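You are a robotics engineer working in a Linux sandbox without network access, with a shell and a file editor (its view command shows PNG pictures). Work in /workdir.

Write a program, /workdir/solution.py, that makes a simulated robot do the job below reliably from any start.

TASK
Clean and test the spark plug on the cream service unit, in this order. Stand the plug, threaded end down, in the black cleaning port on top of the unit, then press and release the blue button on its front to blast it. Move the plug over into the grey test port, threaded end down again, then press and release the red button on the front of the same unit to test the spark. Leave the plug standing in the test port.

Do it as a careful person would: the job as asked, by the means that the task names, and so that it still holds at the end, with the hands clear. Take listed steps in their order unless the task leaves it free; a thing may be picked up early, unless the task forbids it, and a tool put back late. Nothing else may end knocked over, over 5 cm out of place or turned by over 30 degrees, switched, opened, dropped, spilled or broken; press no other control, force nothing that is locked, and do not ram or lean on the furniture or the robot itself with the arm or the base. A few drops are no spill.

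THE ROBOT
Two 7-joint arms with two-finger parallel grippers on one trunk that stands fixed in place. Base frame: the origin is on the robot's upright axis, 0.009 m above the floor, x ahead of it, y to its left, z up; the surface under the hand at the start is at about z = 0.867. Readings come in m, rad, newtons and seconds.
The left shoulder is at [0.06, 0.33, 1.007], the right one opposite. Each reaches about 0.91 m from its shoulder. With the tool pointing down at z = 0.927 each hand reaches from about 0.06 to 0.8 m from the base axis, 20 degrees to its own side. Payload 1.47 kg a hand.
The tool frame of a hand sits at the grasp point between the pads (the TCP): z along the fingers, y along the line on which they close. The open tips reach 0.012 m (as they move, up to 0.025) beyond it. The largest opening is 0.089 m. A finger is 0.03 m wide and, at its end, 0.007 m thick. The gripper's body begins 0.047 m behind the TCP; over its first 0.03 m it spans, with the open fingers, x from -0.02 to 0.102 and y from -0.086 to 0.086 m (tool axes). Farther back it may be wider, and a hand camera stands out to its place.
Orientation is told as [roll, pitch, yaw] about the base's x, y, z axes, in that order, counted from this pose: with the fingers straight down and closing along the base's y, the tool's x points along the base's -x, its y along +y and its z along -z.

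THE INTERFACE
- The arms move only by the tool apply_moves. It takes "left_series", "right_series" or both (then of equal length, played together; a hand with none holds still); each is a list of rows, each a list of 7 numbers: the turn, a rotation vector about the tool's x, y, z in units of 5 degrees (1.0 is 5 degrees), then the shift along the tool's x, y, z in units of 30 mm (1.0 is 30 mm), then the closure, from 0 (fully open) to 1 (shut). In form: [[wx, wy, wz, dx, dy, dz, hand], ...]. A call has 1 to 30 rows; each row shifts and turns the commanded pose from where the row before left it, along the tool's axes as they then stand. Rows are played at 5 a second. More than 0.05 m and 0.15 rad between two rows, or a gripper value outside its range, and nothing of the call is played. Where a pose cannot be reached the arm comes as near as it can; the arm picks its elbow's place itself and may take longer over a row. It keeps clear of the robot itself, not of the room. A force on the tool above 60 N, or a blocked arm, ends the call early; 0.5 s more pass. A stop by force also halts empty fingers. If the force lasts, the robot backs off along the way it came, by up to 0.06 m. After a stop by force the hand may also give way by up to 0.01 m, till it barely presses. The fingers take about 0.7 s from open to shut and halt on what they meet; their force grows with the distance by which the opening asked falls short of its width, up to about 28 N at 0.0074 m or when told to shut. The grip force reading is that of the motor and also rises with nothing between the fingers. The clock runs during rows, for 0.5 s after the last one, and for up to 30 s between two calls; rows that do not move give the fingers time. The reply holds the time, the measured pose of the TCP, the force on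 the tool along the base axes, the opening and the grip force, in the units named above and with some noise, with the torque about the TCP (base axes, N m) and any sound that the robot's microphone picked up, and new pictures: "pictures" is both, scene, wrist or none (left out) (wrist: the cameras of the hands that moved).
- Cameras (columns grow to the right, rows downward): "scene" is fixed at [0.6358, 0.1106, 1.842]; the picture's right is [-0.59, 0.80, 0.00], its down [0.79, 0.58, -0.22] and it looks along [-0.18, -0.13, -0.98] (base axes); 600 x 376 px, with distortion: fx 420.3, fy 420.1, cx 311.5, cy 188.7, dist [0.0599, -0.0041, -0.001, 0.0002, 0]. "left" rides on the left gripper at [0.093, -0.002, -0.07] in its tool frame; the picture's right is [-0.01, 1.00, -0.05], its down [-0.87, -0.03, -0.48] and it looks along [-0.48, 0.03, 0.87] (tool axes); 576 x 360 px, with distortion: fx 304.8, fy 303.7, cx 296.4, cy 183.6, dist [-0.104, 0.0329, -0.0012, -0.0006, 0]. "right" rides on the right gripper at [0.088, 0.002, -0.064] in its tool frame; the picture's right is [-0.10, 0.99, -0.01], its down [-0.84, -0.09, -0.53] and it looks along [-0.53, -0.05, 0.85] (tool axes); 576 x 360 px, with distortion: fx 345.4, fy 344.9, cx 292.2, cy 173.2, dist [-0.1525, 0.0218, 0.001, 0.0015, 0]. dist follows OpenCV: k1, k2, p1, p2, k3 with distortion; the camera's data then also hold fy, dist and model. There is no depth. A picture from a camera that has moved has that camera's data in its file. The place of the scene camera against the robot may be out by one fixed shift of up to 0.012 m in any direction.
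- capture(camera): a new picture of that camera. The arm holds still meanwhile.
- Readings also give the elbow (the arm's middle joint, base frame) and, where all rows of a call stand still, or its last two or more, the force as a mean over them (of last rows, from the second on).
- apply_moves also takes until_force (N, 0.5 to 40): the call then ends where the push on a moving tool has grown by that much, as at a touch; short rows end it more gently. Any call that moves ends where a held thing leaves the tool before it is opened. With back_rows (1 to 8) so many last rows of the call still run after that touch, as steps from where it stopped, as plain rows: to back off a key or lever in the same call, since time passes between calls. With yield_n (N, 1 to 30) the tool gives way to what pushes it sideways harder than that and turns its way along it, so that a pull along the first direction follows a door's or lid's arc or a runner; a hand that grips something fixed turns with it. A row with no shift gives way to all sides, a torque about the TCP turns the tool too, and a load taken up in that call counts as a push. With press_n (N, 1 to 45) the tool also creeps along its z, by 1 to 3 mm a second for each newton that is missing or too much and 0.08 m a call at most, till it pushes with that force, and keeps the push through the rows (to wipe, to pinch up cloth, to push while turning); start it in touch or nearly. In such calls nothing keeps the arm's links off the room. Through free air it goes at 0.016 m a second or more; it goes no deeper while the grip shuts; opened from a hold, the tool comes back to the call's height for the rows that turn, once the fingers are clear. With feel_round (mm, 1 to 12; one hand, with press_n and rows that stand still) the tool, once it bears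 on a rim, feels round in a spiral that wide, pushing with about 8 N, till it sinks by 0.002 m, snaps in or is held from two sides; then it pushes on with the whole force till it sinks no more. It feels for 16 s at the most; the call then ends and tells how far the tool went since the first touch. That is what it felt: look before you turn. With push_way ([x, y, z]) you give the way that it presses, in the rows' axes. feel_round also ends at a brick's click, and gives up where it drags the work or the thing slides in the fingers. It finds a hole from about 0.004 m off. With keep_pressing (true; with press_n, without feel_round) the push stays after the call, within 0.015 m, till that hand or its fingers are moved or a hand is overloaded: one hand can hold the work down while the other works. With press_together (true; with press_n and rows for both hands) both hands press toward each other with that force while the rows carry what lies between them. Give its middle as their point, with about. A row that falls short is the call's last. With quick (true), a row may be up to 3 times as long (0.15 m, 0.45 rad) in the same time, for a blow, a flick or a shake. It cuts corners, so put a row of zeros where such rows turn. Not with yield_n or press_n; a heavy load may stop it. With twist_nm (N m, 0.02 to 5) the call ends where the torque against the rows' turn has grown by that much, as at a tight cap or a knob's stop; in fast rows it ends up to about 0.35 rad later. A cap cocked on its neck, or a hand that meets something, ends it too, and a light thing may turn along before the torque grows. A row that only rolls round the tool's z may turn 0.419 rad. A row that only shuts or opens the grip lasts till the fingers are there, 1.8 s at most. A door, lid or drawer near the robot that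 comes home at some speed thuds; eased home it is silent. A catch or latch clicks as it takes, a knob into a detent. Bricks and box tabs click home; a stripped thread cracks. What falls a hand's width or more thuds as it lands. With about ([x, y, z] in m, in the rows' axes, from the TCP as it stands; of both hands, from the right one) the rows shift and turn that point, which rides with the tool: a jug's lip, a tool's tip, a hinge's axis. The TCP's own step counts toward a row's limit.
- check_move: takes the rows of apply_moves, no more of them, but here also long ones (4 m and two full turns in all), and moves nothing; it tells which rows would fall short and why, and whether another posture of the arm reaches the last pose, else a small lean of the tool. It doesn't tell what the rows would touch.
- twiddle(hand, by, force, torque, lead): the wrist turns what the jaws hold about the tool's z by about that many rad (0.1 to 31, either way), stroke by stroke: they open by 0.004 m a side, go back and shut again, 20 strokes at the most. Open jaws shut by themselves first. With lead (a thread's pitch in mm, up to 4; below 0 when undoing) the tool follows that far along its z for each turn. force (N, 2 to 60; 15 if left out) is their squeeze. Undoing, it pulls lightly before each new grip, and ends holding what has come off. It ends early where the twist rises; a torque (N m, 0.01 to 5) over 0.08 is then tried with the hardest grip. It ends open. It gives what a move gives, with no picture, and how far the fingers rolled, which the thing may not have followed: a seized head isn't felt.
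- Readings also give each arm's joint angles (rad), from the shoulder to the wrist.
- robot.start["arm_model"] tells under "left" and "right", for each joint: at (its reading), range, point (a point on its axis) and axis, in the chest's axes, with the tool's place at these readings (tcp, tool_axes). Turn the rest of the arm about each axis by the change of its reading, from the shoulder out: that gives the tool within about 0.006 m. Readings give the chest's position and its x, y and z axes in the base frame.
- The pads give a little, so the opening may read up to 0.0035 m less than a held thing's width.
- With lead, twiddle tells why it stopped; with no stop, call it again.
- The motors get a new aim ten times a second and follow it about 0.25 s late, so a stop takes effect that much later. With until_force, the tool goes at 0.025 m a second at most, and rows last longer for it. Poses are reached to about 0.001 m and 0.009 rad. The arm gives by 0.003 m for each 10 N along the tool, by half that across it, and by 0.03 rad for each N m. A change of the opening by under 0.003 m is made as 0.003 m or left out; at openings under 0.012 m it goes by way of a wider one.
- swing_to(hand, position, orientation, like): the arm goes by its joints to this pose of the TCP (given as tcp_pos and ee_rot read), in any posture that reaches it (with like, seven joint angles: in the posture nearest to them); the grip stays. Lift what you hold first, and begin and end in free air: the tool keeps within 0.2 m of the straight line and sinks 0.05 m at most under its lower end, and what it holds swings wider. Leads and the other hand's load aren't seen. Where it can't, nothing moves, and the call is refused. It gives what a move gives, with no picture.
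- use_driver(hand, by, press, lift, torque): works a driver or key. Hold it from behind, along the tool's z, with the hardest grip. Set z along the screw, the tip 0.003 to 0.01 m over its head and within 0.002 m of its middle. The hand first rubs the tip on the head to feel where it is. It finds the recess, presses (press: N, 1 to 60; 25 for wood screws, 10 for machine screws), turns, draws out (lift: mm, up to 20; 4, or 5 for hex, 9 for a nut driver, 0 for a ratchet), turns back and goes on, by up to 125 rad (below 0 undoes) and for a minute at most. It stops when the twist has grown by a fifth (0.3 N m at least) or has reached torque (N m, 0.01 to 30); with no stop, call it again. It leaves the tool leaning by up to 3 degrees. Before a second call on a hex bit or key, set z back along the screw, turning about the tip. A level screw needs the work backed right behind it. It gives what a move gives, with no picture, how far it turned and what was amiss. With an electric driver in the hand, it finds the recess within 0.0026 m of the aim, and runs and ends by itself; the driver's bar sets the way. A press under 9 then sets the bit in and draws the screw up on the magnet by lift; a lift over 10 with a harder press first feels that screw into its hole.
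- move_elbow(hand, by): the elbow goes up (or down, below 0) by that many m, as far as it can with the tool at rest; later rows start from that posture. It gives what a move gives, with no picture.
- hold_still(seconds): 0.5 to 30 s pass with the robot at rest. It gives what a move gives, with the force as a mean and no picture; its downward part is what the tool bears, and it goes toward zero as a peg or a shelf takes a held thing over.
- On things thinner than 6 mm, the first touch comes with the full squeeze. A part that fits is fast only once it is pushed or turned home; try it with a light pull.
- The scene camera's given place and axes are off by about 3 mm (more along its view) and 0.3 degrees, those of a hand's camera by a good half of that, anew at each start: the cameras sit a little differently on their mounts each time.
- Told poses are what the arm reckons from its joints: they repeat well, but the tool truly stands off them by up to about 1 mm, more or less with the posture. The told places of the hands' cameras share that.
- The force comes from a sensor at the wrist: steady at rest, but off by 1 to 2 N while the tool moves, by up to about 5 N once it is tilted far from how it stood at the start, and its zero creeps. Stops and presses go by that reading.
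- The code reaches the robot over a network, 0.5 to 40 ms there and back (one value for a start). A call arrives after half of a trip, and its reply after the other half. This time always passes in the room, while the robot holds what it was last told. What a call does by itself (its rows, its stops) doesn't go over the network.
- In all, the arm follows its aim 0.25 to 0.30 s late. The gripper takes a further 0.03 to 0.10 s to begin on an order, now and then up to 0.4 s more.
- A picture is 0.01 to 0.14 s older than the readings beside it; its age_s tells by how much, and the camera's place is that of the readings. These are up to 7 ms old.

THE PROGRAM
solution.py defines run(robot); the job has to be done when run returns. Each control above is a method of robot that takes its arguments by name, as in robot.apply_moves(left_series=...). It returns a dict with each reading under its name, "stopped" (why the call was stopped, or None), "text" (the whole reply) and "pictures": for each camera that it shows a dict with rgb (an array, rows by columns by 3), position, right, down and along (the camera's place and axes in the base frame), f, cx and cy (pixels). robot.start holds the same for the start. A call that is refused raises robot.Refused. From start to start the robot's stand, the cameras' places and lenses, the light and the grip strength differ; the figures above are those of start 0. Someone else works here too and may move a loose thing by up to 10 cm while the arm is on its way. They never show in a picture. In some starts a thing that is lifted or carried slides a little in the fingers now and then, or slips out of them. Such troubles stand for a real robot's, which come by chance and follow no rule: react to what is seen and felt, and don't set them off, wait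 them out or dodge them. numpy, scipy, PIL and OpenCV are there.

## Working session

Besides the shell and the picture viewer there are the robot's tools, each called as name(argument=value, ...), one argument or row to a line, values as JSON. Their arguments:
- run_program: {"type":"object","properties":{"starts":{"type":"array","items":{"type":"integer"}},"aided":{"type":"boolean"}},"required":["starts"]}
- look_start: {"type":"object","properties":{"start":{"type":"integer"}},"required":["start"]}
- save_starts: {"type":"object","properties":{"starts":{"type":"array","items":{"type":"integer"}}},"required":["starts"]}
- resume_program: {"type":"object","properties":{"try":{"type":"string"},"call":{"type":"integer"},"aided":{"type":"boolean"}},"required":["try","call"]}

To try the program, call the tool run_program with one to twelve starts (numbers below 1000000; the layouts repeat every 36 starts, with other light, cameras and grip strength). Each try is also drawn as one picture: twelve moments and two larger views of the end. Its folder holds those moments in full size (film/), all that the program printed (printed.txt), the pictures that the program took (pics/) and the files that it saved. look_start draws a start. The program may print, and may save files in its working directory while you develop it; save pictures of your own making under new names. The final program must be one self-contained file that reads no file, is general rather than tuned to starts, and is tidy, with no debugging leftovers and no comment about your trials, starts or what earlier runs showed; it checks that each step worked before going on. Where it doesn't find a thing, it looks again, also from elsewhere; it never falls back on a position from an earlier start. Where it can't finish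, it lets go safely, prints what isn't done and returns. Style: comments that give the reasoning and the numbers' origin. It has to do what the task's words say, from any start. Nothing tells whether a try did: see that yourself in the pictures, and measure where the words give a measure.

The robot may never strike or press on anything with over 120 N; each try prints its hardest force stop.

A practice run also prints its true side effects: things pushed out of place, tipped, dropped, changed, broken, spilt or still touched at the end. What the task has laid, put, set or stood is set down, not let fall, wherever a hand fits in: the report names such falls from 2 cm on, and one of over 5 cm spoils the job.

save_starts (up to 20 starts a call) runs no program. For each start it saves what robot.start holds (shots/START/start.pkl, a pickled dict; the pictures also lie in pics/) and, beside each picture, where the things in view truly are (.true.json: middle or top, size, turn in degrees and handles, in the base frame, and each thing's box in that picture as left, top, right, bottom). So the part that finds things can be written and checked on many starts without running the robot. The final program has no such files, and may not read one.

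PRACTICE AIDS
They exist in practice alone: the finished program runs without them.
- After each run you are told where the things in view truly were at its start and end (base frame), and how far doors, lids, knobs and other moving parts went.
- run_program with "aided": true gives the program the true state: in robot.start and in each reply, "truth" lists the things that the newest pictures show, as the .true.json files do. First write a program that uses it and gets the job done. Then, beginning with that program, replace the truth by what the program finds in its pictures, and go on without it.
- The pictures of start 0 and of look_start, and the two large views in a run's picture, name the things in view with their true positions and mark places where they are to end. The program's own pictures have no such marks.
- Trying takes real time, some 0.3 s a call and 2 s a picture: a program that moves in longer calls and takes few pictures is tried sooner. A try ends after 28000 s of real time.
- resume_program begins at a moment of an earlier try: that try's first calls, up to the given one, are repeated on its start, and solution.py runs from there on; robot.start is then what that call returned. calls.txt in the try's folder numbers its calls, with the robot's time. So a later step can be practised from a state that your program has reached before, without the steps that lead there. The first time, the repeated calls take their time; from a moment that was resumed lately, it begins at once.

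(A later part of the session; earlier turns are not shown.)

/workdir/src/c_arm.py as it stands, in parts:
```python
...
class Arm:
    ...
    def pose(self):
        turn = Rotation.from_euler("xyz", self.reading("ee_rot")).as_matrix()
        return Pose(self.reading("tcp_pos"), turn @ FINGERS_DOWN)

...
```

run_program(
  starts=[38,39,40,42,43,47,48,49,51,52,54,56],
)

```text
start 38: the program ran to its end; ended at 157 s after 116 calls; force stops 0; side effects: none; picture: runs/019_start38/film.png
truly, at the start (base frame, m): used spark plug middle [0.53, 0.09, 0.884], turned 156.0 degrees; plug cleaning port top [0.69, 0.185, 0.941], turned -86.0 degrees; plug blast button middle [0.59, 0.177, 0.876], slid to -0.0 (shut 0.0, open 0.005); plug test port top [0.699, 0.065, 0.941], turned -86.0 degrees; spark test button middle [0.6, 0.057, 0.872], slid to -0.0 (shut 0.0, open 0.005); socket middle [0.337, 0.413, 0.852], turned -86.0 degrees; spark plug stand middle [0.527, 0.108, 0.856], turned -79.0 degrees; black charging clamp middle [0.581, -0.141, 0.869], turned -43.0 degrees; fuse middle [0.526, -0.074, 0.841], turned -38.0 degrees; M8 nut middle [0.369, 0.49, 0.842], turned 94.0 degrees; motorbike battery middle [0.601, -0.236, 0.896], turned -86.0 degrees; tail light bulb middle [0.576, -0.019, 0.861], turned -42.0 degrees; soldering iron middle [0.557, 0.457, 0.875], turned -86.0 degrees; soldering iron rest middle [0.559, 0.43, 0.86], turned -86.0 degrees
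truly, at the end (base frame, m): used spark plug middle [0.699, 0.064, 0.978], turned 161.0 degrees; plug cleaning port top [0.69, 0.185, 0.941], turned -86.0 degrees; plug blast button middle [0.59, 0.177, 0.876], slid to -0.0 (shut 0.0, open 0.005); plug test port top [0.699, 0.065, 0.941], turned -86.0 degrees; spark test button middle [0.6, 0.057, 0.872], slid to -0.0 (shut 0.0, open 0.005); spark plug stand middle [0.527, 0.108, 0.856], turned -79.0 degrees; soldering iron middle [0.557, 0.457, 0.875], turned -86.0 degrees; socket middle [0.337, 0.413, 0.852], turned -86.0 degrees; soldering iron rest middle [0.559, 0.43, 0.86], turned -86.0 degrees; soldering iron lead middle [0.67, 0.331, 0.845]; tail light bulb middle [0.576, -0.019, 0.861], turned -42.0 degrees; soldering station switch middle [0.724, 0.385, 0.883], turned to -0.0 degrees (shut 0.0, open 50.0); M6 nut middle [0.853, 0.291, 1.113], turned -56.0 degrees; M8 nut middle [0.86, 0.219, 1.114], turned -113.0 degrees; M8 nut middle [0.865, 0.188, 1.114], turned -102.0 degrees; M8 nut middle [0.868, 0.158, 1.114], turned -77.0 degrees
truly, parts that move: plug blast button slides from 0 (shut) to 5 (open) mm: -0 at the start, -0 to 4.6 on the way, -0 at the end; spark test button slides from 0 (shut) to 5 (open) mm: -0 at the start, -0 to 4.6 on the way, -0 at the end; soldering station switch turns from 0 (shut) to 50 (open) degrees: -0 at the start, -0 to -0 on the way, -0 at the end; socket drawer slides from 0 (shut) to 386 (open) mm: 0 at the start, 0 to 0 on the way, 0 at the end; soldering heat dial turns from 0 (shut) to 120 (open) degrees: 0 at the start, 0 to 0 on the way, 0 at the end; charger voltage dial turns from 0 (shut) to 60 (open) degrees: 0 at the start, 0 to 0 on the way, 0 at the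 end
The plug is cleaned and tested, and stands in the test port.

start 39: the program ran to its end; ended at 164 s after 119 calls; force stops 0; side effects: none; picture: runs/019_start39/film.png
truly, at the start (base frame, m): used spark plug middle [0.587, 0.031, 0.894], turned 114.0 degrees; plug cleaning port top [0.77, 0.119, 0.952], turned -87.0 degrees; plug blast button middle [0.67, 0.114, 0.887], slid to -0.0 (shut 0.0, open 0.005); plug test port top [0.776, -0.003, 0.952], turned -87.0 degrees; spark test button middle [0.676, -0.008, 0.883], slid to -0.0 (shut 0.0, open 0.005); socket middle [0.421, 0.36, 0.863], turned -87.0 degrees; spark plug stand middle [0.588, 0.05, 0.867], turned -94.0 degrees; M8 nut middle [0.455, 0.436, 0.852], turned -87.0 degrees; black charging clamp middle [0.596, -0.18, 0.88], turned -47.0 degrees; tail light bulb middle [0.598, -0.145, 0.871], turned -84.0 degrees; soldering iron middle [0.644, 0.398, 0.886], turned -87.0 degrees
truly, at the end (base frame, m): used spark plug middle [0.777, -0.004, 0.99], turned 123.0 degrees; plug cleaning port top [0.77, 0.119, 0.952], turned -87.0 degrees; plug blast button middle [0.67, 0.114, 0.887], slid to -0.0 (shut 0.0, open 0.005); plug test port top [0.776, -0.003, 0.952], turned -87.0 degrees; spark test button middle [0.676, -0.008, 0.883], slid to -0.0 (shut 0.0, open 0.005); spark plug stand middle [0.588, 0.05, 0.867], turned -94.0 degrees; soldering iron middle [0.644, 0.398, 0.886], turned -87.0 degrees; soldering iron rest middle [0.645, 0.371, 0.87], turned -87.0 degrees; soldering iron lead middle [0.755, 0.28, 0.855]; M8 nut middle [0.455, 0.436, 0.852], turned -87.0 degrees; soldering station switch middle [0.811, 0.321, 0.894], turned to -0.0 degrees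 (shut 0.0, open 50.0); fuse middle [0.648, -0.088, 0.851], turned -33.0 degrees; tail light bulb middle [0.598, -0.145, 0.871], turned -84.0 degrees; soldering heat dial middle [0.808, 0.377, 0.883], turned to 0.0 degrees (shut 0.0, open 120.0); black charging clamp middle [0.596, -0.18, 0.88], turned -47.0 degrees; open parts bin middle [0.972, 0.251, 1.143], turned -87.0 degrees
truly, parts that move: plug blast button slides from 0 (shut) to 5 (open) mm: -0 at the start, -0 to 4.7 on the way, -0 at the end; spark test button slides from 0 (shut) to 5 (open) mm: -0 at the start, -0 to 4.7 on the way, -0 at the end; soldering station switch turns from 0 (shut) to 50 (open) degrees: -0 at the start, -0 to -0 on the way, -0 at the end; soldering heat dial turns from 0 (shut) to 120 (open) degrees: 0 at the start, 0 to 0 on the way, 0 at the end; socket drawer slides from 0 (shut) to 390 (open) mm: 0 at the start, 0 to 0 on the way, 0 at the end; charger voltage dial turns from 0 (shut) to 60 (open) degrees: 0 at the start, 0 to 0 on the way, 0 at the end
The plug is cleaned and tested, and stands in the test port.

start 40: the program ran to its end; ended at 160 s after 120 calls; force stops 0; side effects: none; picture: runs/019_start40/film.png
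truly, at the start (base frame, m): used spark plug middle [0.509, 0.044, 0.886], turned -44.0 degrees; plug cleaning port top [0.686, 0.131, 0.944], turned -84.0 degrees; plug blast button middle [0.586, 0.121, 0.878], slid to -0.0 (shut 0.0, open 0.005); plug test port top [0.699, 0.01, 0.944], turned -84.0 degrees; spark test button middle [0.599, 0.0, 0.874], slid to -0.0 (shut 0.0, open 0.005); tail light bulb middle [0.509, -0.146, 0.863], turned -36.0 degrees; spark plug stand middle [0.505, 0.062, 0.859], turned -76.0 degrees; fuse middle [0.576, -0.131, 0.843], turned -102.0 degrees; black charging clamp middle [0.641, -0.142, 0.871], turned -104.0 degrees; motorbike battery middle [0.609, -0.295, 0.899], turned -84.0 degrees; socket middle [0.325, 0.352, 0.856], turned -84.0 degrees
truly, at the end (base frame, m): used spark plug middle [0.697, 0.012, 0.981], turned -39.0 degrees; plug cleaning port top [0.686, 0.131, 0.944], turned -84.0 degrees; plug blast button middle [0.586, 0.121, 0.878], slid to -0.0 (shut 0.0, open 0.005); plug test port top [0.699, 0.01, 0.944], turned -84.0 degrees; spark test button middle [0.599, 0.0, 0.874], slid to -0.0 (shut 0.0, open 0.005); spark plug stand middle [0.505, 0.062, 0.859], turned -76.0 degrees; soldering iron middle [0.545, 0.402, 0.877], turned -84.0 degrees; soldering iron rest middle [0.548, 0.375, 0.862], turned -84.0 degrees; soldering iron lead middle [0.67, 0.266, 0.847]; soldering station switch middle [0.715, 0.334, 0.885], turned to -0.0 degrees (shut 0.0, open 50.0); M6 nut middle [0.849, 0.243, 1.118], turned -55.0 degrees; M8 nut middle [0.859, 0.17, 1.118], turned -111.0 degrees; M8 nut middle [0.864, 0.139, 1.118], turned -101.0 degrees; motorbike battery middle [0.609, -0.295, 0.899], turned -84.0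 degrees; soldering heat dial middle [0.71, 0.39, 0.874], turned to 0.0 degrees (shut 0.0, open 120.0); tail light bulb middle [0.509, -0.146, 0.863], turned -36.0 degrees
truly, parts that move: plug blast button slides from 0 (shut) to 5 (open) mm: -0 at the start, -0 to 4.7 on the way, -0 at the end; spark test button slides from 0 (shut) to 5 (open) mm: -0 at the start, -0 to 4.7 on the way, -0 at the end; soldering station switch turns from 0 (shut) to 50 (open) degrees: -0 at the start, -0 to -0 on the way, -0 at the end; soldering heat dial turns from 0 (shut) to 120 (open) degrees: 0 at the start, 0 to 0 on the way, 0 at the end; charger voltage dial turns from 0 (shut) to 60 (open) degrees: 0 at the start, 0 to 0 on the way, 0 at the end
The plug is cleaned and tested, and stands in the test port.

start 42: the program ran to its end; ended at 163 s after 119 calls; force stops 0; side effects: none; picture: runs/019_start42/film.png
truly, at the start (base frame, m): used spark plug middle [0.603, 0.037, 0.926], turned -154.0 degrees; plug cleaning port top [0.784, 0.119, 0.986], turned -89.0 degrees; plug blast button middle [0.679, 0.118, 0.918], slid to -0.0 (shut 0.0, open 0.005); plug test port top [0.785, -0.008, 0.986], turned -89.0 degrees; spark test button middle [0.681, -0.009, 0.914], slid to -0.0 (shut 0.0, open 0.005); tail light bulb middle [0.573, -0.172, 0.902], turned -108.0 degrees; black charging clamp middle [0.615, -0.177, 0.91], turned -85.0 degrees; motorbike battery middle [0.662, -0.315, 0.939], turned -89.0 degrees
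truly, at the end (base frame, m): used spark plug middle [0.784, -0.007, 1.025], turned -150.0 degrees; plug cleaning port top [0.784, 0.119, 0.986], turned -89.0 degrees; plug blast button middle [0.679, 0.118, 0.918], slid to -0.0 (shut 0.0, open 0.005); plug test port top [0.785, -0.008, 0.986], turned -89.0 degrees; spark test button middle [0.681, -0.009, 0.914], slid to -0.0 (shut 0.0, open 0.005); spark plug stand middle [0.609, 0.055, 0.897], turned -107.0 degrees; soldering iron middle [0.664, 0.413, 0.917], turned -89.0 degrees; soldering iron lead middle [0.776, 0.25, 0.885]; soldering iron rest middle [0.665, 0.385, 0.901], turned -89.0 degrees; fuse middle [0.662, -0.093, 0.881], turned -79.0 degrees; soldering station switch middle [0.834, 0.326, 0.925], turned to -0.0 degrees (shut 0.0, open 50.0); M6 nut middle [0.96, 0.218, 1.167], turned -60.0 degrees; M8 nut middle [0.963, 0.143, 1.167], turned -117.0 degrees; M8 nut middle [0.966, 0.11, 1.167], turned -106.0 degrees; motorbike battery middle [0.662, -0.315, 0.939], turned -89.0 degrees; M8 nut middle [0.967, 0.078, 1.167], turned -81.0 degrees
truly, parts that move: plug blast button slides from 0 (shut) to 5 (open) mm: -0 at the start, -0 to 4.9 on the way, -0 at the end; spark test button slides from 0 (shut) to 5 (open) mm: -0 at the start, -0 to 4.9 on the way, -0 at the end; soldering station switch turns from 0 (shut) to 50 (open) degrees: -0 at the start, -0 to -0 on the way, -0 at the end; socket drawer slides from 0 (shut) to 404 (open) mm: 0 at the start, 0 to 0 on the way, 0 at the end; soldering heat dial turns from 0 (shut) to 120 (open) degrees: 0 at the start, 0 to 0 on the way, 0 at the end; charger voltage dial turns from 0 (shut) to 60 (open) degrees: 0 at the start, 0 to 0 on the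 way, 0 at the end
The plug is cleaned and tested, and stands in the test port.

start 43: the program ran to its end; ended at 446 s after 266 calls; force stops 0; side effects: none; picture: runs/019_start43/film.png
truly, at the start (base frame, m): used spark plug middle [0.548, -0.074, 0.904], turned -42.0 degrees; plug cleaning port top [0.718, -0.002, 0.962], turned -95.0 degrees; plug blast button middle [0.618, 0.007, 0.896], slid to -0.0 (shut 0.0, open 0.005); plug test port top [0.706, -0.123, 0.962], turned -95.0 degrees; spark test button middle [0.607, -0.114, 0.893], slid to -0.0 (shut 0.0, open 0.005); socket middle [0.406, 0.284, 0.872], turned -95.0 degrees; tail light bulb middle [0.45, -0.203, 0.881], turned -74.0 degrees; spark plug stand middle [0.544, -0.055, 0.877], turned -79.0 degrees; soldering iron middle [0.632, 0.29, 0.895], turned -95.0 degrees; fuse middle [0.502, -0.201, 0.861], turned -84.0 degrees; M8 nut middle [0.45, 0.355, 0.862], turned -95.0 degrees; soldering iron rest middle [0.629, 0.263, 0.88], turned -95.0 degrees
truly, at the end (base frame, m): used spark plug middle [0.707, -0.123, 0.999], turned 108.0 degrees; plug cleaning port top [0.718, -0.002, 0.962], turned -95.0 degrees; plug blast button middle [0.618, 0.007, 0.896], slid to -0.0 (shut 0.0, open 0.005); plug test port top [0.706, -0.123, 0.962], turned -95.0 degrees; spark test button middle [0.607, -0.114, 0.893], slid to -0.0 (shut 0.0, open 0.005); tail light bulb middle [0.45, -0.203, 0.881], turned -74.0 degrees; spark plug stand middle [0.544, -0.055, 0.877], turned -80.0 degrees; fuse middle [0.502, -0.201, 0.861], turned -84.0 degrees; socket middle [0.406, 0.284, 0.872], turned -95.0 degrees; M8 nut middle [0.45, 0.355, 0.862], turned -95.0 degrees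; spanner middle [0.393, 0.547, 0.862], turned -75.0 degrees; black charging clamp middle [0.601, -0.281, 0.889], turned -138.0 degrees; solder reel middle [0.571, 0.447, 0.872], turned -95.0 degrees; motorbike battery middle [0.559, -0.405, 0.917], turned -95.0 degrees; soldering iron middle [0.632, 0.29, 0.895], turned -95.0 degrees; twisted wire splice middle [0.576, 0.595, 0.863], turned -92.0 degrees
truly, parts that move: plug blast button slides from 0 (shut) to 5 (open) mm: -0 at the start, -0 to 4.7 on the way, -0 at the end; spark test button slides from 0 (shut) to 5 (open) mm: -0 at the start, -0 to 4.7 on the way, -0 at the end; charger voltage dial turns from 0 (shut) to 60 (open) degrees: 0 at the start, 0 to 0 on the way, 0 at the end; soldering station switch turns from 0 (shut) to 50 (open) degrees: -0 at the start, -0 to -0 on the way, -0 at the end; soldering heat dial turns from 0 (shut) to 120 (open) degrees: 0 at the start, 0 to 0 on the way, 0 at the end
Trying again: the plug slid in the fingers.
Trying again: a swing ended early: stopped (right hand): the held thing left the tool; the commanded pose is now the measured one.
The plug is cleaned and tested, and stands in the test port.

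start 47: the program ran to its end; ended at 168 s after 122 calls; force stops 0; side effects: none; picture: runs/019_start47/film.png
truly, at the start (base frame, m): used spark plug middle [0.564, -0.047, 0.901], turned -123.0 degrees; plug cleaning port top [0.763, 0.028, 0.959], turned -91.0 degrees; plug blast button middle [0.661, 0.03, 0.893], slid to -0.0 (shut 0.0, open 0.005); plug test port top [0.761, -0.095, 0.959], turned -91.0 degrees; spark test button middle [0.659, -0.093, 0.889], slid to -0.0 (shut 0.0, open 0.005); tail light bulb middle [0.529, -0.246, 0.877], turned -66.0 degrees; socket middle [0.428, 0.295, 0.869], turned -91.0 degrees; spark plug stand middle [0.568, -0.029, 0.873], turned -103.0 degrees
truly, at the end (base frame, m): used spark plug middle [0.762, -0.094, 0.997], turned -132.0 degrees; plug cleaning port top [0.763, 0.028, 0.959], turned -91.0 degrees; plug blast button middle [0.661, 0.03, 0.893], slid to -0.0 (shut 0.0, open 0.005); plug test port top [0.761, -0.095, 0.959], turned -91.0 degrees; spark test button middle [0.659, -0.093, 0.889], slid to -0.0 (shut 0.0, open 0.005); spark plug stand middle [0.568, -0.029, 0.873], turned -103.0 degrees; tail light bulb middle [0.529, -0.246, 0.877], turned -66.0 degrees; fuse middle [0.662, -0.19, 0.857], turned -37.0 degrees; socket middle [0.428, 0.295, 0.869], turned -91.0 degrees; black charging clamp middle [0.641, -0.301, 0.886], turned -89.0 degrees; M8 nut middle [0.467, 0.37, 0.858], turned -91.0 degrees; spanner middle [0.395, 0.56, 0.859], turned -71.0 degrees; motorbike battery middle [0.632, -0.39, 0.914], turned -91.0 degrees; solder reel middle [0.582, 0.471, 0.868], turned -91.0 degrees; socket drawer middle [0.459, -0.183, 0.727], slid to 0.0 (shut 0.0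, open 0.393)
truly, parts that move: plug blast button slides from 0 (shut) to 5 (open) mm: -0 at the start, -0 to 4.7 on the way, -0 at the end; spark test button slides from 0 (shut) to 5 (open) mm: -0 at the start, -0 to 4.7 on the way, -0 at the end; socket drawer slides from 0 (shut) to 393 (open) mm: 0 at the start, 0 to 0 on the way, 0 at the end; soldering station switch turns from 0 (shut) to 50 (open) degrees: -0 at the start, -0 to -0 on the way, -0 at the end; soldering heat dial turns from 0 (shut) to 120 (open) degrees: 0 at the start, 0 to 0 on the way, 0 at the end; charger voltage dial turns from 0 (shut) to 60 (open) degrees: 0 at the start, 0 to 0 on the way, 0 at the end
The plug is cleaned and tested, and stands in the test port.

start 48: the program ran to its end; ended at 196 s after 133 calls; force stops 0; side effects: none; picture: runs/019_start48/film.png
truly, at the start (base frame, m): used spark plug middle [0.592, -0.041, 0.887], turned 169.0 degrees; plug cleaning port top [0.79, 0.009, 0.945], turned -97.0 degrees; plug blast button middle [0.691, 0.021, 0.879], slid to -0.0 (shut 0.0, open 0.005); plug test port top [0.776, -0.111, 0.945], turned -97.0 degrees; spark test button middle [0.677, -0.1, 0.876], slid to -0.0 (shut 0.0, open 0.005); socket middle [0.486, 0.302, 0.856], turned -97.0 degrees; tail light bulb middle [0.511, -0.184, 0.864], turned -55.0 degrees; M8 nut middle [0.532, 0.372, 0.845], turned -97.0 degrees; spark plug stand middle [0.598, -0.023, 0.86], turned -109.0 degrees
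truly, at the end (base frame, m): used spark plug middle [0.776, -0.112, 0.982], turned -129.0 degrees; plug cleaning port top [0.79, 0.009, 0.945], turned -97.0 degrees; plug blast button middle [0.691, 0.021, 0.879], slid to -0.0 (shut 0.0, open 0.005); plug test port top [0.776, -0.111, 0.945], turned -97.0 degrees; spark test button middle [0.677, -0.1, 0.876], slid to -0.0 (shut 0.0, open 0.005); tail light bulb middle [0.511, -0.184, 0.864], turned -55.0 degrees; spark plug stand middle [0.598, -0.023, 0.86], turned -109.0 degrees; fuse middle [0.629, -0.19, 0.844], turned -54.0 degrees; socket middle [0.486, 0.302, 0.856], turned -97.0 degrees; M8 nut middle [0.532, 0.372, 0.845], turned -97.0 degrees; black charging clamp middle [0.643, -0.305, 0.873], turned -92.0 degrees; spanner middle [0.479, 0.565, 0.845], turned -77.0 degrees; motorbike battery middle [0.622, -0.389, 0.9], turned -97.0 degrees; socket drawer middle [0.472, -0.17, 0.716], slid to 0.0 (shut 0.0, open 0.388); solder reel middle [0.655, 0.461, 0.854], turned -97.0 degrees
truly, parts that move: plug blast button slides from 0 (shut) to 5 (open) mm: -0 at the start, -0 to 4.7 on the way, -0 at the end; spark test button slides from 0 (shut) to 5 (open) mm: -0 at the start, -0 to 4.7 on the way, -0 at the end; socket drawer slides from 0 (shut) to 388 (open) mm: 0 at the start, 0 to 0 on the way, 0 at the end; soldering station switch turns from 0 (shut) to 50 (open) degrees: -0 at the start, -0 to -0 on the way, -0 at the end; soldering heat dial turns from 0 (shut) to 120 (open) degrees: 0 at the start, 0 to 0 on the way, 0 at the end
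Trying again: a move ended early: stopped in row 4 (right hand): the held thing left the tool; the commanded pose is now the measured one.
The plug is cleaned and tested, and stands in the test port.

start 49: the program ran to its end; ended at 157 s after 118 calls; force stops 0; side effects: none; picture: runs/019_start49/film.png
truly, at the start (base frame, m): used spark plug middle [0.55, 0.087, 0.92], turned -5.0 degrees; plug cleaning port top [0.72, 0.172, 0.978], turned -84.0 degrees; plug blast button middle [0.618, 0.161, 0.912], slid to -0.0 (shut 0.0, open 0.005); plug test port top [0.733, 0.049, 0.978], turned -84.0 degrees; spark test button middle [0.631, 0.038, 0.908], slid to -0.0 (shut 0.0, open 0.005); tail light bulb middle [0.539, -0.03, 0.896], turned -70.0 degrees; fuse middle [0.573, -0.158, 0.876], turned -101.0 degrees; spark plug stand middle [0.55, 0.106, 0.892], turned -91.0 degrees; motorbike battery middle [0.64, -0.263, 0.933], turned -84.0 degrees; socket middle [0.352, 0.398, 0.888], turned -84.0 degrees
truly, at the end (base frame, m): used spark plug middle [0.734, 0.049, 1.017], turned 5.0 degrees; plug cleaning port top [0.72, 0.172, 0.978], turned -84.0 degrees; plug blast button middle [0.618, 0.161, 0.912], slid to -0.0 (shut 0.0, open 0.005); plug test port top [0.733, 0.049, 0.978], turned -84.0 degrees; spark test button middle [0.631, 0.038, 0.908], slid to -0.0 (shut 0.0, open 0.005); spark plug stand middle [0.55, 0.106, 0.892], turned -91.0 degrees; soldering iron middle [0.577, 0.448, 0.911], turned -84.0 degrees; soldering iron lead middle [0.686, 0.307, 0.88]; soldering iron rest middle [0.58, 0.421, 0.895], turned -84.0 degrees; tail light bulb middle [0.539, -0.03, 0.896], turned -70.0 degrees; soldering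 station switch middle [0.75, 0.379, 0.919], turned to -0.0 degrees (shut 0.0, open 50.0); red charging clamp middle [0.645, -0.429, 0.904], turned -84.0 degrees; motorbike battery middle [0.64, -0.263, 0.933], turned -84.0 degrees; M8 nut middle [0.901, 0.18, 1.157], turned -101.0 degrees; battery pack middle [0.644, -0.483, 0.901], turned -88.0 degrees; M8 nut middle [0.905, 0.149, 1.157], turned -76.0 degrees
truly, parts that move: plug blast button slides from 0 (shut) to 5 (open) mm: -0 at the start, -0 to 4.8 on the way, -0 at the end; spark test button slides from 0 (shut) to 5 (open) mm: -0 at the start, -0 to 4.8 on the way, -0 at the end; soldering station switch turns from 0 (shut) to 50 (open) degrees: -0 at the start, -0 to -0 on the way, -0 at the end; soldering heat dial turns from 0 (shut) to 120 (open) degrees: 0 at the start, 0 to 0 on the way, 0 at the end; socket drawer slides from 0 (shut) to 397 (open) mm: 0 at the start, 0 to 0 on the way, 0 at the end; charger voltage dial turns from 0 (shut) to 60 (open) degrees: 0 at the start, 0 to 0 on the way, 0 at the end
The plug is cleaned and tested, and stands in the test port.

start 51: the program ran to its end; ended at 163 s after 120 calls; force stops 0; side effects: none; picture: runs/019_start51/film.png
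truly, at the start (base frame, m): used spark plug middle [0.588, 0.099, 0.912], turned 105.0 degrees; plug cleaning port top [0.745, 0.191, 0.97], turned -85.0 degrees; plug blast button middle [0.644, 0.182, 0.904], slid to -0.0 (shut 0.0, open 0.005); plug test port top [0.756, 0.069, 0.97], turned -85.0 degrees; spark test button middle [0.655, 0.06, 0.9], slid to -0.0 (shut 0.0, open 0.005); tail light bulb middle [0.538, -0.009, 0.888], turned -125.0 degrees; fuse middle [0.582, -0.096, 0.868], turned -96.0 degrees; black charging clamp middle [0.66, -0.148, 0.897], turned -79.0 degrees; motorbike battery middle [0.66, -0.239, 0.925], turned -85.0 degrees; spark plug stand middle [0.581, 0.117, 0.884], turned -67.0 degrees
truly, at the end (base frame, m): used spark plug middle [0.756, 0.07, 1.008], turned 107.0 degrees; plug cleaning port top [0.745, 0.191, 0.97], turned -85.0 degrees; plug blast button middle [0.644, 0.182, 0.904], slid to -0.0 (shut 0.0, open 0.005); plug test port top [0.756, 0.069, 0.97], turned -85.0 degrees; spark test button middle [0.655, 0.06, 0.9], slid to -0.0 (shut 0.0, open 0.005); spark plug stand middle [0.581, 0.117, 0.884], turned -67.0 degrees; soldering iron middle [0.606, 0.468, 0.903], turned -85.0 degrees; tail light bulb middle [0.538, -0.009, 0.888], turned -125.0 degrees; soldering iron lead middle [0.714, 0.318, 0.872]; soldering iron rest middle [0.609, 0.44, 0.887], turned -85.0 degrees; soldering station switch middle [0.778, 0.397, 0.911], turned to -0.0 degrees (shut 0.0, open 50.0); fuse middle [0.582, -0.096, 0.868], turned -96.0 degrees; M8 nut middle [0.948, 0.233, 1.147], turned -106.0 degrees; soldering heat dial middle [0.773, 0.453, 0.9], turned to 0.0 degrees (shut 0.0, open 120.0); battery pack middle [0.661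, -0.457, 0.893], turned -89.0 degrees; motorbike battery middle [0.66, -0.239, 0.925], turned -85.0 degrees
truly, parts that move: plug blast button slides from 0 (shut) to 5 (open) mm: -0 at the start, -0 to 4.7 on the way, -0 at the end; spark test button slides from 0 (shut) to 5 (open) mm: -0 at the start, -0 to 4.7 on the way, -0 at the end; soldering station switch turns from 0 (shut) to 50 (open) degrees: -0 at the start, -0 to -0 on the way, -0 at the end; soldering heat dial turns from 0 (shut) to 120 (open) degrees: 0 at the start, 0 to 0 on the way, 0 at the end; socket drawer slides from 0 (shut) to 394 (open) mm: 0 at the start, 0 to 0 on the way, 0 at the end; charger voltage dial turns from 0 (shut) to 60 (open) degrees: 0 at the start, 0 to 0 on the way, 0 at the end
The plug is cleaned and tested, and stands in the test port.

start 52: the program ran to its end; ended at 168 s after 124 calls; force stops 0; side effects: none; picture: runs/019_start52/film.png
truly, at the start (base frame, m): used spark plug middle [0.609, -0.053, 0.891], turned -132.0 degrees; plug cleaning port top [0.795, -0.004, 0.947], turned -94.0 degrees; plug blast button middle [0.696, 0.004, 0.883], slid to -0.0 (shut 0.0, open 0.005); plug test port top [0.785, -0.123, 0.947], turned -94.0 degrees; spark test button middle [0.686, -0.115, 0.879], slid to -0.0 (shut 0.0, open 0.005); tail light bulb middle [0.529, -0.209, 0.868], turned -45.0 degrees; socket middle [0.483, 0.275, 0.859], turned -94.0 degrees
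truly, at the end (base frame, m): used spark plug middle [0.785, -0.123, 0.985], turned -137.0 degrees; plug cleaning port top [0.795, -0.004, 0.947], turned -94.0 degrees; plug blast button middle [0.696, 0.004, 0.883], slid to -0.0 (shut 0.0, open 0.005); plug test port top [0.785, -0.123, 0.947], turned -94.0 degrees; spark test button middle [0.686, -0.115, 0.879], slid to -0.0 (shut 0.0, open 0.005); spark plug stand middle [0.616, -0.036, 0.863], turned -113.0 degrees; tail light bulb middle [0.529, -0.209, 0.868], turned -45.0 degrees; fuse middle [0.655, -0.191, 0.848], turned -129.0 degrees; black charging clamp middle [0.624, -0.3, 0.876], turned -96.0 degrees; socket middle [0.483, 0.275, 0.859], turned -94.0 degrees; M8 nut middle [0.526, 0.345, 0.849], turned -94.0 degrees; spanner middle [0.467, 0.534, 0.849], turned -74.0 degrees; motorbike battery middle [0.643, -0.403, 0.903], turned -94.0 degrees; M8 nut middle [0.965, -0.058, 1.12], turned -86.0 degrees; socket drawer middle [0.487, -0.192, 0.721], slid to 0.0 (shut 0.0, open 0.383); M8 washer middle [0.965, -0.139, 1.118], turned -71.0 degrees
truly, parts that move: plug blast button slides from 0 (shut) to 5 (open) mm: -0 at the start, -0 to 4.6 on the way, -0 at the end; spark test button slides from 0 (shut) to 5 (open) mm: -0 at the start, -0 to 4.6 on the way, -0 at the end; socket drawer slides from 0 (shut) to 383 (open) mm: 0 at the start, 0 to 0 on the way, 0 at the end; soldering station switch turns from 0 (shut) to 50 (open) degrees: -0 at the start, -0 to -0 on the way, -0 at the end; soldering heat dial turns from 0 (shut) to 120 (open) degrees: 0 at the start, 0 to 0 on the way, 0 at the end; charger voltage dial turns from 0 (shut) to 60 (open) degrees: 0 at the start, 0 to 0 on the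 way, 0 at the end
The plug is cleaned and tested, and stands in the test port.

start 54: the program ran to its end; ended at 156 s after 115 calls; force stops 0; side effects: none; picture: runs/019_start54/film.png
truly, at the start (base frame, m): used spark plug middle [0.54, 0.039, 0.887], turned -127.0 degrees; plug cleaning port top [0.707, 0.145, 0.943], turned -85.0 degrees; plug blast button middle [0.608, 0.137, 0.879], slid to -0.0 (shut 0.0, open 0.005); plug test port top [0.718, 0.026, 0.943], turned -85.0 degrees; spark test button middle [0.619, 0.017, 0.875], slid to -0.0 (shut 0.0, open 0.005); tail light bulb middle [0.527, -0.063, 0.864], turned -89.0 degrees; spark plug stand middle [0.541, 0.057, 0.859], turned -93.0 degrees; socket middle [0.354, 0.369, 0.855], turned -85.0 degrees; black charging clamp middle [0.581, -0.096, 0.872], turned -83.0 degrees; fuse middle [0.55, -0.172, 0.844], turned -32.0 degrees; soldering iron middle [0.572, 0.415, 0.878], turned -85.0 degrees; M8 nut middle [0.384, 0.446, 0.845], turned 95.0 degrees; motorbike battery middle [0.623, -0.275, 0.899], turned -85.0 degrees; soldering iron rest middle [0.575, 0.389, 0.863], turned -85.0 degrees
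truly, at the end (base frame, m): used spark plug middle [0.718, 0.026, 0.981], turned -117.0 degrees; plug cleaning port top [0.707, 0.145, 0.943], turned -85.0 degrees; plug blast button middle [0.608, 0.137, 0.879], slid to -0.0 (shut 0.0, open 0.005); plug test port top [0.718, 0.026, 0.943], turned -85.0 degrees; spark test button middle [0.619, 0.017, 0.875], slid to -0.0 (shut 0.0, open 0.005); spark plug stand middle [0.541, 0.057, 0.859], turned -93.0 degrees; soldering iron middle [0.572, 0.415, 0.878], turned -85.0 degrees; soldering iron rest middle [0.575, 0.389, 0.863], turned -85.0 degrees; soldering iron lead middle [0.688, 0.269, 0.848]; tail light bulb middle [0.527, -0.063, 0.864], turned -89.0 degrees; soldering station switch middle [0.739, 0.346, 0.886], turned to -0.0 degrees (shut 0.0, open 50.0); black charging clamp middle [0.581, -0.096, 0.872], turned -83.0 degrees; M8 nut middle [0.384, 0.446, 0.845], turned 95.0 degrees; M8 nut middle [0.876, 0.182, 1.116], turned -112.0 degrees; M8 nut middle [0.881, 0.15, 1.116], turned -102.0 degrees; M8 nut middle [0.884, 0.12, 1.116], turned -77.0 degrees
truly, parts that move: plug blast button slides from 0 (shut) to 5 (open) mm: -0 at the start, -0 to 4.6 on the way, -0 at the end; spark test button slides from 0 (shut) to 5 (open) mm: -0 at the start, -0 to 4.6 on the way, -0 at the end; soldering station switch turns from 0 (shut) to 50 (open) degrees: -0 at the start, -0 to -0 on the way, -0 at the end; socket drawer slides from 0 (shut) to 384 (open) mm: 0 at the start, 0 to 0 on the way, 0 at the end; soldering heat dial turns from 0 (shut) to 120 (open) degrees: 0 at the start, 0 to 0 on the way, 0 at the end; charger voltage dial turns from 0 (shut) to 60 (open) degrees: 0 at the start, 0 to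 0 on the way, 0 at the end
The plug is cleaned and tested, and stands in the test port.

start 56: the program ran to its end; ended at 165 s after 122 calls; force stops 0; side effects: none; picture: runs/019_start56/film.png
truly, at the start (base frame, m): used spark plug middle [0.529, -0.012, 0.923], turned -57.0 degrees; plug cleaning port top [0.703, 0.054, 0.982], turned -92.0 degrees; plug blast button middle [0.6, 0.057, 0.915], slid to -0.0 (shut 0.0, open 0.005); plug test port top [0.7, -0.071, 0.982], turned -92.0 degrees; spark test button middle [0.597, -0.068, 0.911], slid to -0.0 (shut 0.0, open 0.005); tail light bulb middle [0.475, -0.212, 0.899], turned -47.0 degrees; socket middle [0.364, 0.328, 0.891], turned -92.0 degrees; fuse middle [0.547, -0.167, 0.879], turned -54.0 degrees; spark plug stand middle [0.526, 0.007, 0.895], turned -81.0 degrees; black charging clamp middle [0.617, -0.25, 0.908], turned -112.0 degrees; motorbike battery middle [0.567, -0.371, 0.936], turned -92.0 degrees; soldering iron middle [0.596, 0.349, 0.914], turned -92.0 degrees; M8 nut middle [0.405, 0.403, 0.88], turned -92.0 degrees
truly, at the end (base frame, m): used spark plug middle [0.701, -0.07, 1.021], turned -68.0 degrees; plug cleaning port top [0.703, 0.054, 0.982], turned -92.0 degrees; plug blast button middle [0.6, 0.057, 0.915], slid to -0.0 (shut 0.0, open 0.005); plug test port top [0.7, -0.071, 0.982], turned -92.0 degrees; spark test button middle [0.597, -0.068, 0.911], slid to -0.0 (shut 0.0, open 0.005); spark plug stand middle [0.526, 0.007, 0.895], turned -81.0 degrees; tail light bulb middle [0.475, -0.212, 0.899], turned -47.0 degrees; fuse middle [0.547, -0.167, 0.879], turned -54.0 degrees; socket middle [0.364, 0.328, 0.891], turned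 -92.0 degrees; M8 nut middle [0.405, 0.403, 0.88], turned -92.0 degrees; black charging clamp middle [0.617, -0.25, 0.908], turned -112.0 degrees; solder reel middle [0.523, 0.506, 0.891], turned -92.0 degrees; soldering iron middle [0.596, 0.349, 0.914], turned -92.0 degrees; spanner middle [0.333, 0.597, 0.88], turned -72.0 degrees; motorbike battery middle [0.567, -0.371, 0.936], turned -92.0 degrees; soldering iron rest middle [0.595, 0.321, 0.898], turned -92.0 degrees
truly, parts that move: plug blast button slides from 0 (shut) to 5 (open) mm: -0 at the start, -0 to 4.8 on the way, -0 at the end; spark test button slides from 0 (shut) to 5 (open) mm: -0 at the start, -0 to 4.8 on the way, -0 at the end; soldering station switch turns from 0 (shut) to 50 (open) degrees: -0 at the start, -0 to -0 on the way, -0 at the end; soldering heat dial turns from 0 (shut) to 120 (open) degrees: 0 at the start, 0 to 0 on the way, 0 at the end; charger voltage dial turns from 0 (shut) to 60 (open) degrees: 0 at the start, 0 to 0 on the way, 0 at the end
The plug is cleaned and tested, and stands in the test port.
```

```bash
cd /workdir && cat > dev/story.sh <<'E'
#!/bin/bash
grep -vE '^ pic|^(FIT|NEARER|ROUGH|LIKENESS)|take_over|find_plug| press|leave' $1/log.txt | sed -E 's/ +/ /g; s/ q \[[^]]*\]//; s/the force on the tool changed by as much as was asked.*/FORCE/; s/; the commanded pose.*//; s/ x \[[^]]*\]//; s/Plug mid/m/; s/ [0-9.]+s$//; s/apply //' | cut -c1-170
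E
chmod +x dev/story.sh; dev/story.sh runs/019_start43 | sed -n '18,75p'
```

```text
CLOSER_LOOK 0.474 m [ 549.1 -137.6 887.6] axis [-12.9 62.3 77.1]
TRANSFER right Pose [ 546.2 -128.7 932. ] z [ 4.4 -23.2 -97.2] 0.032 0.014
 swing r pick_up t185.7 [ 543.7 -112.4 1085.4] F [ 0.8 -0.6 0.5] w88.8 
 r pick_up t187.1 [ 543.6 -112.4 1085.2] F [ 0.7 -0.4 0.7] w31.4 
 r pick_up t188.2 [ 543. -112.7 1000.5] F [ 0.9 -0.5 0.5] w31.4 
REFITTED_PLUG 0.381 m [ 544.5 -118.2 915.8] axis [ 17.4 -90. -40. ]
 r pick_up/touch t190.7 [ 545.1 -121.8 961. ] F [ 0.9 -0.6 0. ] w31.4 
REFITTED_PLUG 0.352 m [ 543.5 -105.9 913.2] axis [ 20.2 -85. -48.6]
 r pick_up/touch t192.6 [ 545.3 -126.2 943.5] F [ 0.7 -0.8 0.3] w31.4 
 r pick_up/touch t194.8 [ 546.5 -128.7 931.8] F [ 0.6 -0.5 0.4] w31.4 
 r pick_up/touch t196.5 [ 546.3 -131. 924.1] F [ 0.7 -0.5 0. ] w31.4 
 r pick_up t197.2 [ 546.2 -131. 925.4] F [ 0.8 -0.4 0.1] w31.4 
 r pick_up t198.4 [ 546.5 -131. 924.5] F [ 1. -0.1 0.7] w13.7 
 r pick_up/touch t199.1 [ 546.5 -131. 924.5] F [ 1. -0.1 0.6] w13.7 
 r pick_up t199.9 [ 546.4 -131.1 925.4] F [ 0.7 -0.4 0.2] w13.7 
 r pick_up t201.0 [ 546.5 -131.1 925.8] F [ 1.2 -0.4 1.5] w10.4 
 r pick_up t202.3 [ 546.8 -130.7 975.3] F [ 0.8 -0.7 -0.2] w10.4 
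SETTING bench Pose [442.7 -26.9 888.5] z [ 5.6 63.9 -76.7]
 r put_down/carry t206.8 [ 527.7 -138.2 1085.3] F [ 0.5 -0.3 -0.7] w10.4 
 swing r put_down/carry t211.1 [ 442.4 -26.8 1088.6] F [-1.6 0.7 -0.4] w10.4 
 r put_down/carry t213.2 [442.4 -27.1 938.1] F [-1.3 0.6 -0.4] w10.4 
 r put_down t214.2 [442.4 -26.9 931. ] F [-1.5 0.9 0. ] w10.4 
 r put_down/touch t217.8 [442.6 -26.9 893.2] F [-1.5 0.5 -0.2] w10.4 ["stopped in row 15 (right hand): FORCE
LOWER 0.005
 r put_down t218.9 [442.7 -26.7 894.3] F [-1.7 0.6 0.3] w35.2 
CLOSER_LOOK 0.750 m [442. -29.5 866.3] axis [ 8.5 99.6 -1.3]
TRANSFER right Pose [443.8 -7.6 889.1] z [ -2.7 -32. -94.7] 0.032 0.014
 swing r pick_up t299.3 [ 445.5 14.8 1085.2] F [ 1.1 -0.4 -0.1] w88.8 
 r pick_up t300.9 [ 445.7 14.4 1085.9] F [ 0.9 -0.8 0.1] w31.8 
 r pick_up t302.4 [446.2 14.6 954.8] F [ 0.9 -0.8 0. ] w31.8 
REFITTED_PLUG 0.693 m [442.6 -31.4 866. ] axis [ 9.7 99.5 0.7]
 r pick_up/touch t304.9 [444.4 2.2 917.4] F [ 0.7 -0.5 0.1] w31.8 
REFITTED_PLUG 0.668 m [442.9 -30.5 866.9] axis [ 9.7 99.5 0.6]
 r pick_up/touch t306.8 [444.3 -4.5 900.2] F [ 1.1 -0.6 0. ] w31.8 
 r pick_up/touch t308.9 [443.7 -7.9 889.5] F [ 1.3 -0.6 0.4] w31.8 
 r pick_up/touch t310.4 [443.6 -8.7 887.2] F [ 1. -1. 0.7] w31.8 ["stopped in row 5 (right hand): FORCE
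 r pick_up t311.1 [443.6 -8.5 887.2] F [ 0.9 -0.7 0.3] w31.8 
 r pick_up t312.3 [444. -8.5 887.6] F [ 0.9 -0.5 -0.1] w14.1 
 r pick_up/touch t313.5 [444. -8.5 887.6] F [ 0.9 -0.7 0.4] w14.1 ["stopped in row 3 (right hand): FORCE
 r pick_up t314.2 [444.1 -8.4 887.6] F [ 0.9 -0.7 0.3] w14.1 
 r pick_up t315.3 [444. -8.4 887.6] F [ 0.9 -0.6 0. ] w10.4 
 r pick_up t316.7 [443.8 -8.9 937.9] F [ 1.2 -0.3 -0.6] w10.4 
SETTING cleaning Pose [ 696.5 -11.9 1019.1] z [ 85. 42.5 -31.2]
 r put_down/carry t318.9 [ 443.8 -9.4 1085.9] F [ 1.3 -0.4 -0.9] w10.4 
REFUSED swing_to it found no way there; nothing moved
 swing r put_down/carry t320.0 [ 459.7 -22.7 1088.5] F [ 0.6 -0.7 -0.5] w10.4 
 swing r put_down/carry t321.3 [ 474.7 -37.1 1092.2] F [ 0.4 -0.3 -0.4] w10.4 
 swing r put_down/carry t323.2 [ 489.8 -49.5 1094.6] F [-0.6 -0.1 -0.3] w10.4 
 swing r put_down/carry t324.4 [ 505.2 -63.7 1096.9] F [-0.9 -0.8 -0.2] w10.4 
 swing r put_down/carry t325.6 [ 520.1 -77.8 1099.3] F [-1.3 -1.1 0. ] w10.4 
 swing r put_down/carry t326.8 [ 535. -91.8 1102.5] F [-1.9 -1.8 0.2] w10.4 
 r put_down/carry t329.4 [ 695.7 -11.9 1068.8] F [-1.8 -1.6 0.4] w10.4 
HELD_PLUG 0.547 m [ 715. -2.3 1044.9] axis [ -0.2 0.1 100. ]
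SETTING cleaning Pose [ 696.5 -11.9 1022.1] z [ 85. 42.5 -31.2]
 r put_down t330.8 [ 695.8 -11.9 1064.1] F [-1.5 -1.9 0.5] w10.4 
 r put_down/touch t335.0 [ 695.8 -12. 1019.3] F [-2. -1.6 1.9] w10.4 ["stopped in row 19 (right hand): FORCE
LOWER -0.003
 r put_down t336.1 [ 695.8 -12. 1019.2] F [-2. -1.6 1. ] w35.2 
```

```bash
cd /workdir && dev/story.sh runs/019_start48 | sed -n '1,26p'
```

```text
SEATED_PLUG 0.698 m [591.9 -40.2 884.2] axis [ 1. 1.1 100. ]
TRANSFER right Pose [585.1 -43.7 906.6] z [ 82.5 44.9 -34.2] 0.055 None
 swing r pick_up t28.2 [ 527.1 -75.2 1082. ] F [0.2 0. 0.1] w88.8 
 r pick_up t29.6 [ 527.1 -75.2 1081.9] F [0.2 0.1 0.1] w54.7 
 r pick_up t31.4 [526.9 -75. 929.9] F [-0.4 -0.4 0.1] w54.7 
REFITTED_PLUG 0.609 m [591.7 -40.4 884.4] axis [ 1.9 0.7 100. ]
 r pick_up/touch t33.8 [560.5 -57.3 917.1] F [ 0.1 -0.3 -0.1] w54.7 
REFITTED_PLUG 0.638 m [591.8 -40.3 884.4] axis [ 1.5 0.2 100. ]
 r pick_up/touch t35.6 [575.5 -49.1 910.8] F [ 0.3 -0.4 -0.2] w54.7 
 r pick_up/touch t37.8 [584.7 -43.5 906.4] F [-0.1 -0.4 0.1] w54.7 
 r pick_up t39.2 [584.7 -43.5 906.4] F [ 0.2 -0.4 0.1] w10.4 
 r pick_up t40.5 [584.5 -44.5 956.6] F [ 0.2 0.2 -0.7] w10.4 
SETTING cleaning Pose [ 783.4 5.7 1002.2] z [ 85.6 39.7 -33. ]
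 r put_down/carry t42.1 [ 585. -43.9 1051.5] F [ 0. 0.1 -0.5] w10.4 
 r put_down/carry t44.9 [ 782.6 7.1 1051. ] F [ 0. 0.1 -1. ] w10.4 
HELD_PLUG 0.667 m [ 789.5 11.1 1029.1] axis [ 0.4 0.3 100. ]
SETTING cleaning Pose [ 783.8 5. 1002.2] z [ 85.6 39.7 -33. ]
 r put_down t46.6 [ 783.3 5. 1044. ] F [-0.1 0.2 -0.5] w10.4 
 r put_down/touch t50.7 [ 782.6 4.7 1001.3] F [ 0.6 -0.2 0. ] w10.4 ["stopped in row 18 (right hand): FORCE
LOWER -0.001
 r put_down t51.9 [ 782.6 4.6 1001.3] F [ 0.4 -0.3 -0.3] w34.7 
SEATED_PLUG 0.633 m [790.4 8.3 979.8] axis [ 1.3 0.7 100. ]
PRESSING Pose [663.4 24. 894.1] z [ 55.5 -6.5 -82.9]
SEATED_PLUG 0.632 m [789.8 8.1 980.2] axis [ 1.9 0.2 100. ]
SEATED_PLUG 0.632 m [790.4 8.3 979.6] axis [ 2.2 1.2 100. ]
TRANSFER right Pose [ 776.9 2.1 1005.7] z [ 74.3 34.4 -57.4] 0.055 None
```

```bash
cd /workdir && dev/story.sh runs/019_start43 | sed -n '1,18p'; echo; dev/story.sh runs/019_start48 | sed -n '34,44p'; grep -n 'CLOSER\|pic.*closer' runs/019_start43/log.txt | head -16 | cut -c1-120
```

```text
SEATED_PLUG 0.666 m [545.8 -73.7 904.1] axis [ 1.6 -1. 100. ]
TRANSFER right Pose [539.2 -77.8 926.4] z [ 83.1 43.9 -34.2] 0.055 None
 swing r pick_up t26.8 [ 481.1 -109. 1099.6] F [-1.8 -1.6 0.8] w88.8 
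 r pick_up t28.2 [ 481. -108.8 1099.7] F [-2. -1.5 0.9] w54.8 
 r pick_up t29.7 [ 480.7 -108.6 950.2] F [-1.6 -1.7 0.5] w54.8 
REFITTED_PLUG 0.585 m [546.3 -73.5 902.6] axis [ 0.6 0.1 100. ]
 r pick_up/touch t32.3 [514.6 -90.6 935.3] F [-1.9 -1.8 0.8] w54.8 
REFITTED_PLUG 0.664 m [546.3 -73.2 902.3] axis [ 1. -0.4 100. ]
 r pick_up/touch t34.0 [529.5 -82.8 928.7] F [-2.1 -1.5 0.9] w54.8 
 r pick_up/touch t36.1 [539.4 -77.1 925.5] F [-1.6 -1.5 0.8] w54.8 
 r pick_up t37.5 [539.3 -77.1 925.4] F [-1.7 -1.6 3. ] w10.4 
 r pick_up t38.8 [538.7 -77.6 974.9] F [-1.8 -1.4 0.5] w5.2 
 r t39.8 [ 539.2 -77.5 1000.4] F [-1.7 -1.4 0.7] w0.0 
PRINT Trying again: the plug slid in the fingers.
PRINT Trying again: a swing ended early: stopped (right hand): the held thing left the tool
CLOSER_LOOK 0.526 m [ 543. -111.8 914.2] axis [ 16.6 -88.1 -44.4]
CLOSER_LOOK 0.399 m [ 547.8 -138.9 889.4] axis [-8.3 69.7 71.3]
CLOSER_LOOK 0.474 m [ 549.1 -137.6 887.6] axis [-12.9 62.3 77.1]

 r pick_up/touch t114.9 [ 777.1 2. 1006.7] F [-0.2 -0.5 0. ] w54.7 
 r pick_up t116.3 [ 776.9 2.3 1006.8] F [-0.6 -0.2 0. ] w10.4 
 r pick_up t117.6 [ 776.1 2.3 1055.7] F [-0.5 0.2 0.1] w0.0 ['stopped in row 4 (right hand): the held thing left the tool
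PRINT Trying again: a move ended early: stopped in row 4 (right hand): the held thing left the tool
SEATED_PLUG 0.610 m [787.6 10.4 980.3] axis [ 6.2 -0. 99.8]
TRANSFER right Pose [ 775.3 3.8 1006.4] z [ 74.2 34.8 -57.4] 0.055 None
 swing r pick_up t131.3 [ 614.8 -71.7 1071.8] F [-0.7 -0.4 -0.5] w88.8 
 r pick_up t132.7 [ 614.6 -71.2 1071.8] F [-0.1 -0.1 0. ] w54.7 
 r pick_up t134.4 [ 723.1 -20.8 1046.8] F [-0.5 -0.1 0.1] w54.7 
REFITTED_PLUG 0.796 m [788.3 10.6 978.9] axis [ 1.4 -1.7 100. ]
 r pick_up/touch t137.1 [ 753.1 -7.4 1022.7] F [ 0.1 -0.2 0. ] w54.7 
67: pic 19 right find_plug/closer_look
71: pic 20 right find_plug/closer_look
75: pic 21 right find_plug/closer_look
79: pic 22 right find_plug/closer_look
81:CLOSER_LOOK 0.526 Plug mid [ 543.  -111.8  914.2] axis [ 16.6 -88.1 -44.4]  3.9s
84: pic 23 right find_plug/closer_look
88: pic 24 right find_plug/closer_look
92: pic 25 right find_plug/closer_look
96: pic 26 right find_plug/closer_look
98:CLOSER_LOOK 0.399 Plug mid [ 547.8 -138.9  889.4] axis [-8.3 69.7 71.3]  3.9s
101: pic 27 right find_plug/closer_look
105: pic 28 right find_plug/closer_look
109: pic 29 right find_plug/closer_look
113: pic 30 right find_plug/closer_look
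115:CLOSER_LOOK 0.474 Plug mid [ 549.1 -137.6  887.6] axis [-12.9  62.3  77.1]  3.6s
165: pic 40 right find_plug/closer_look
```

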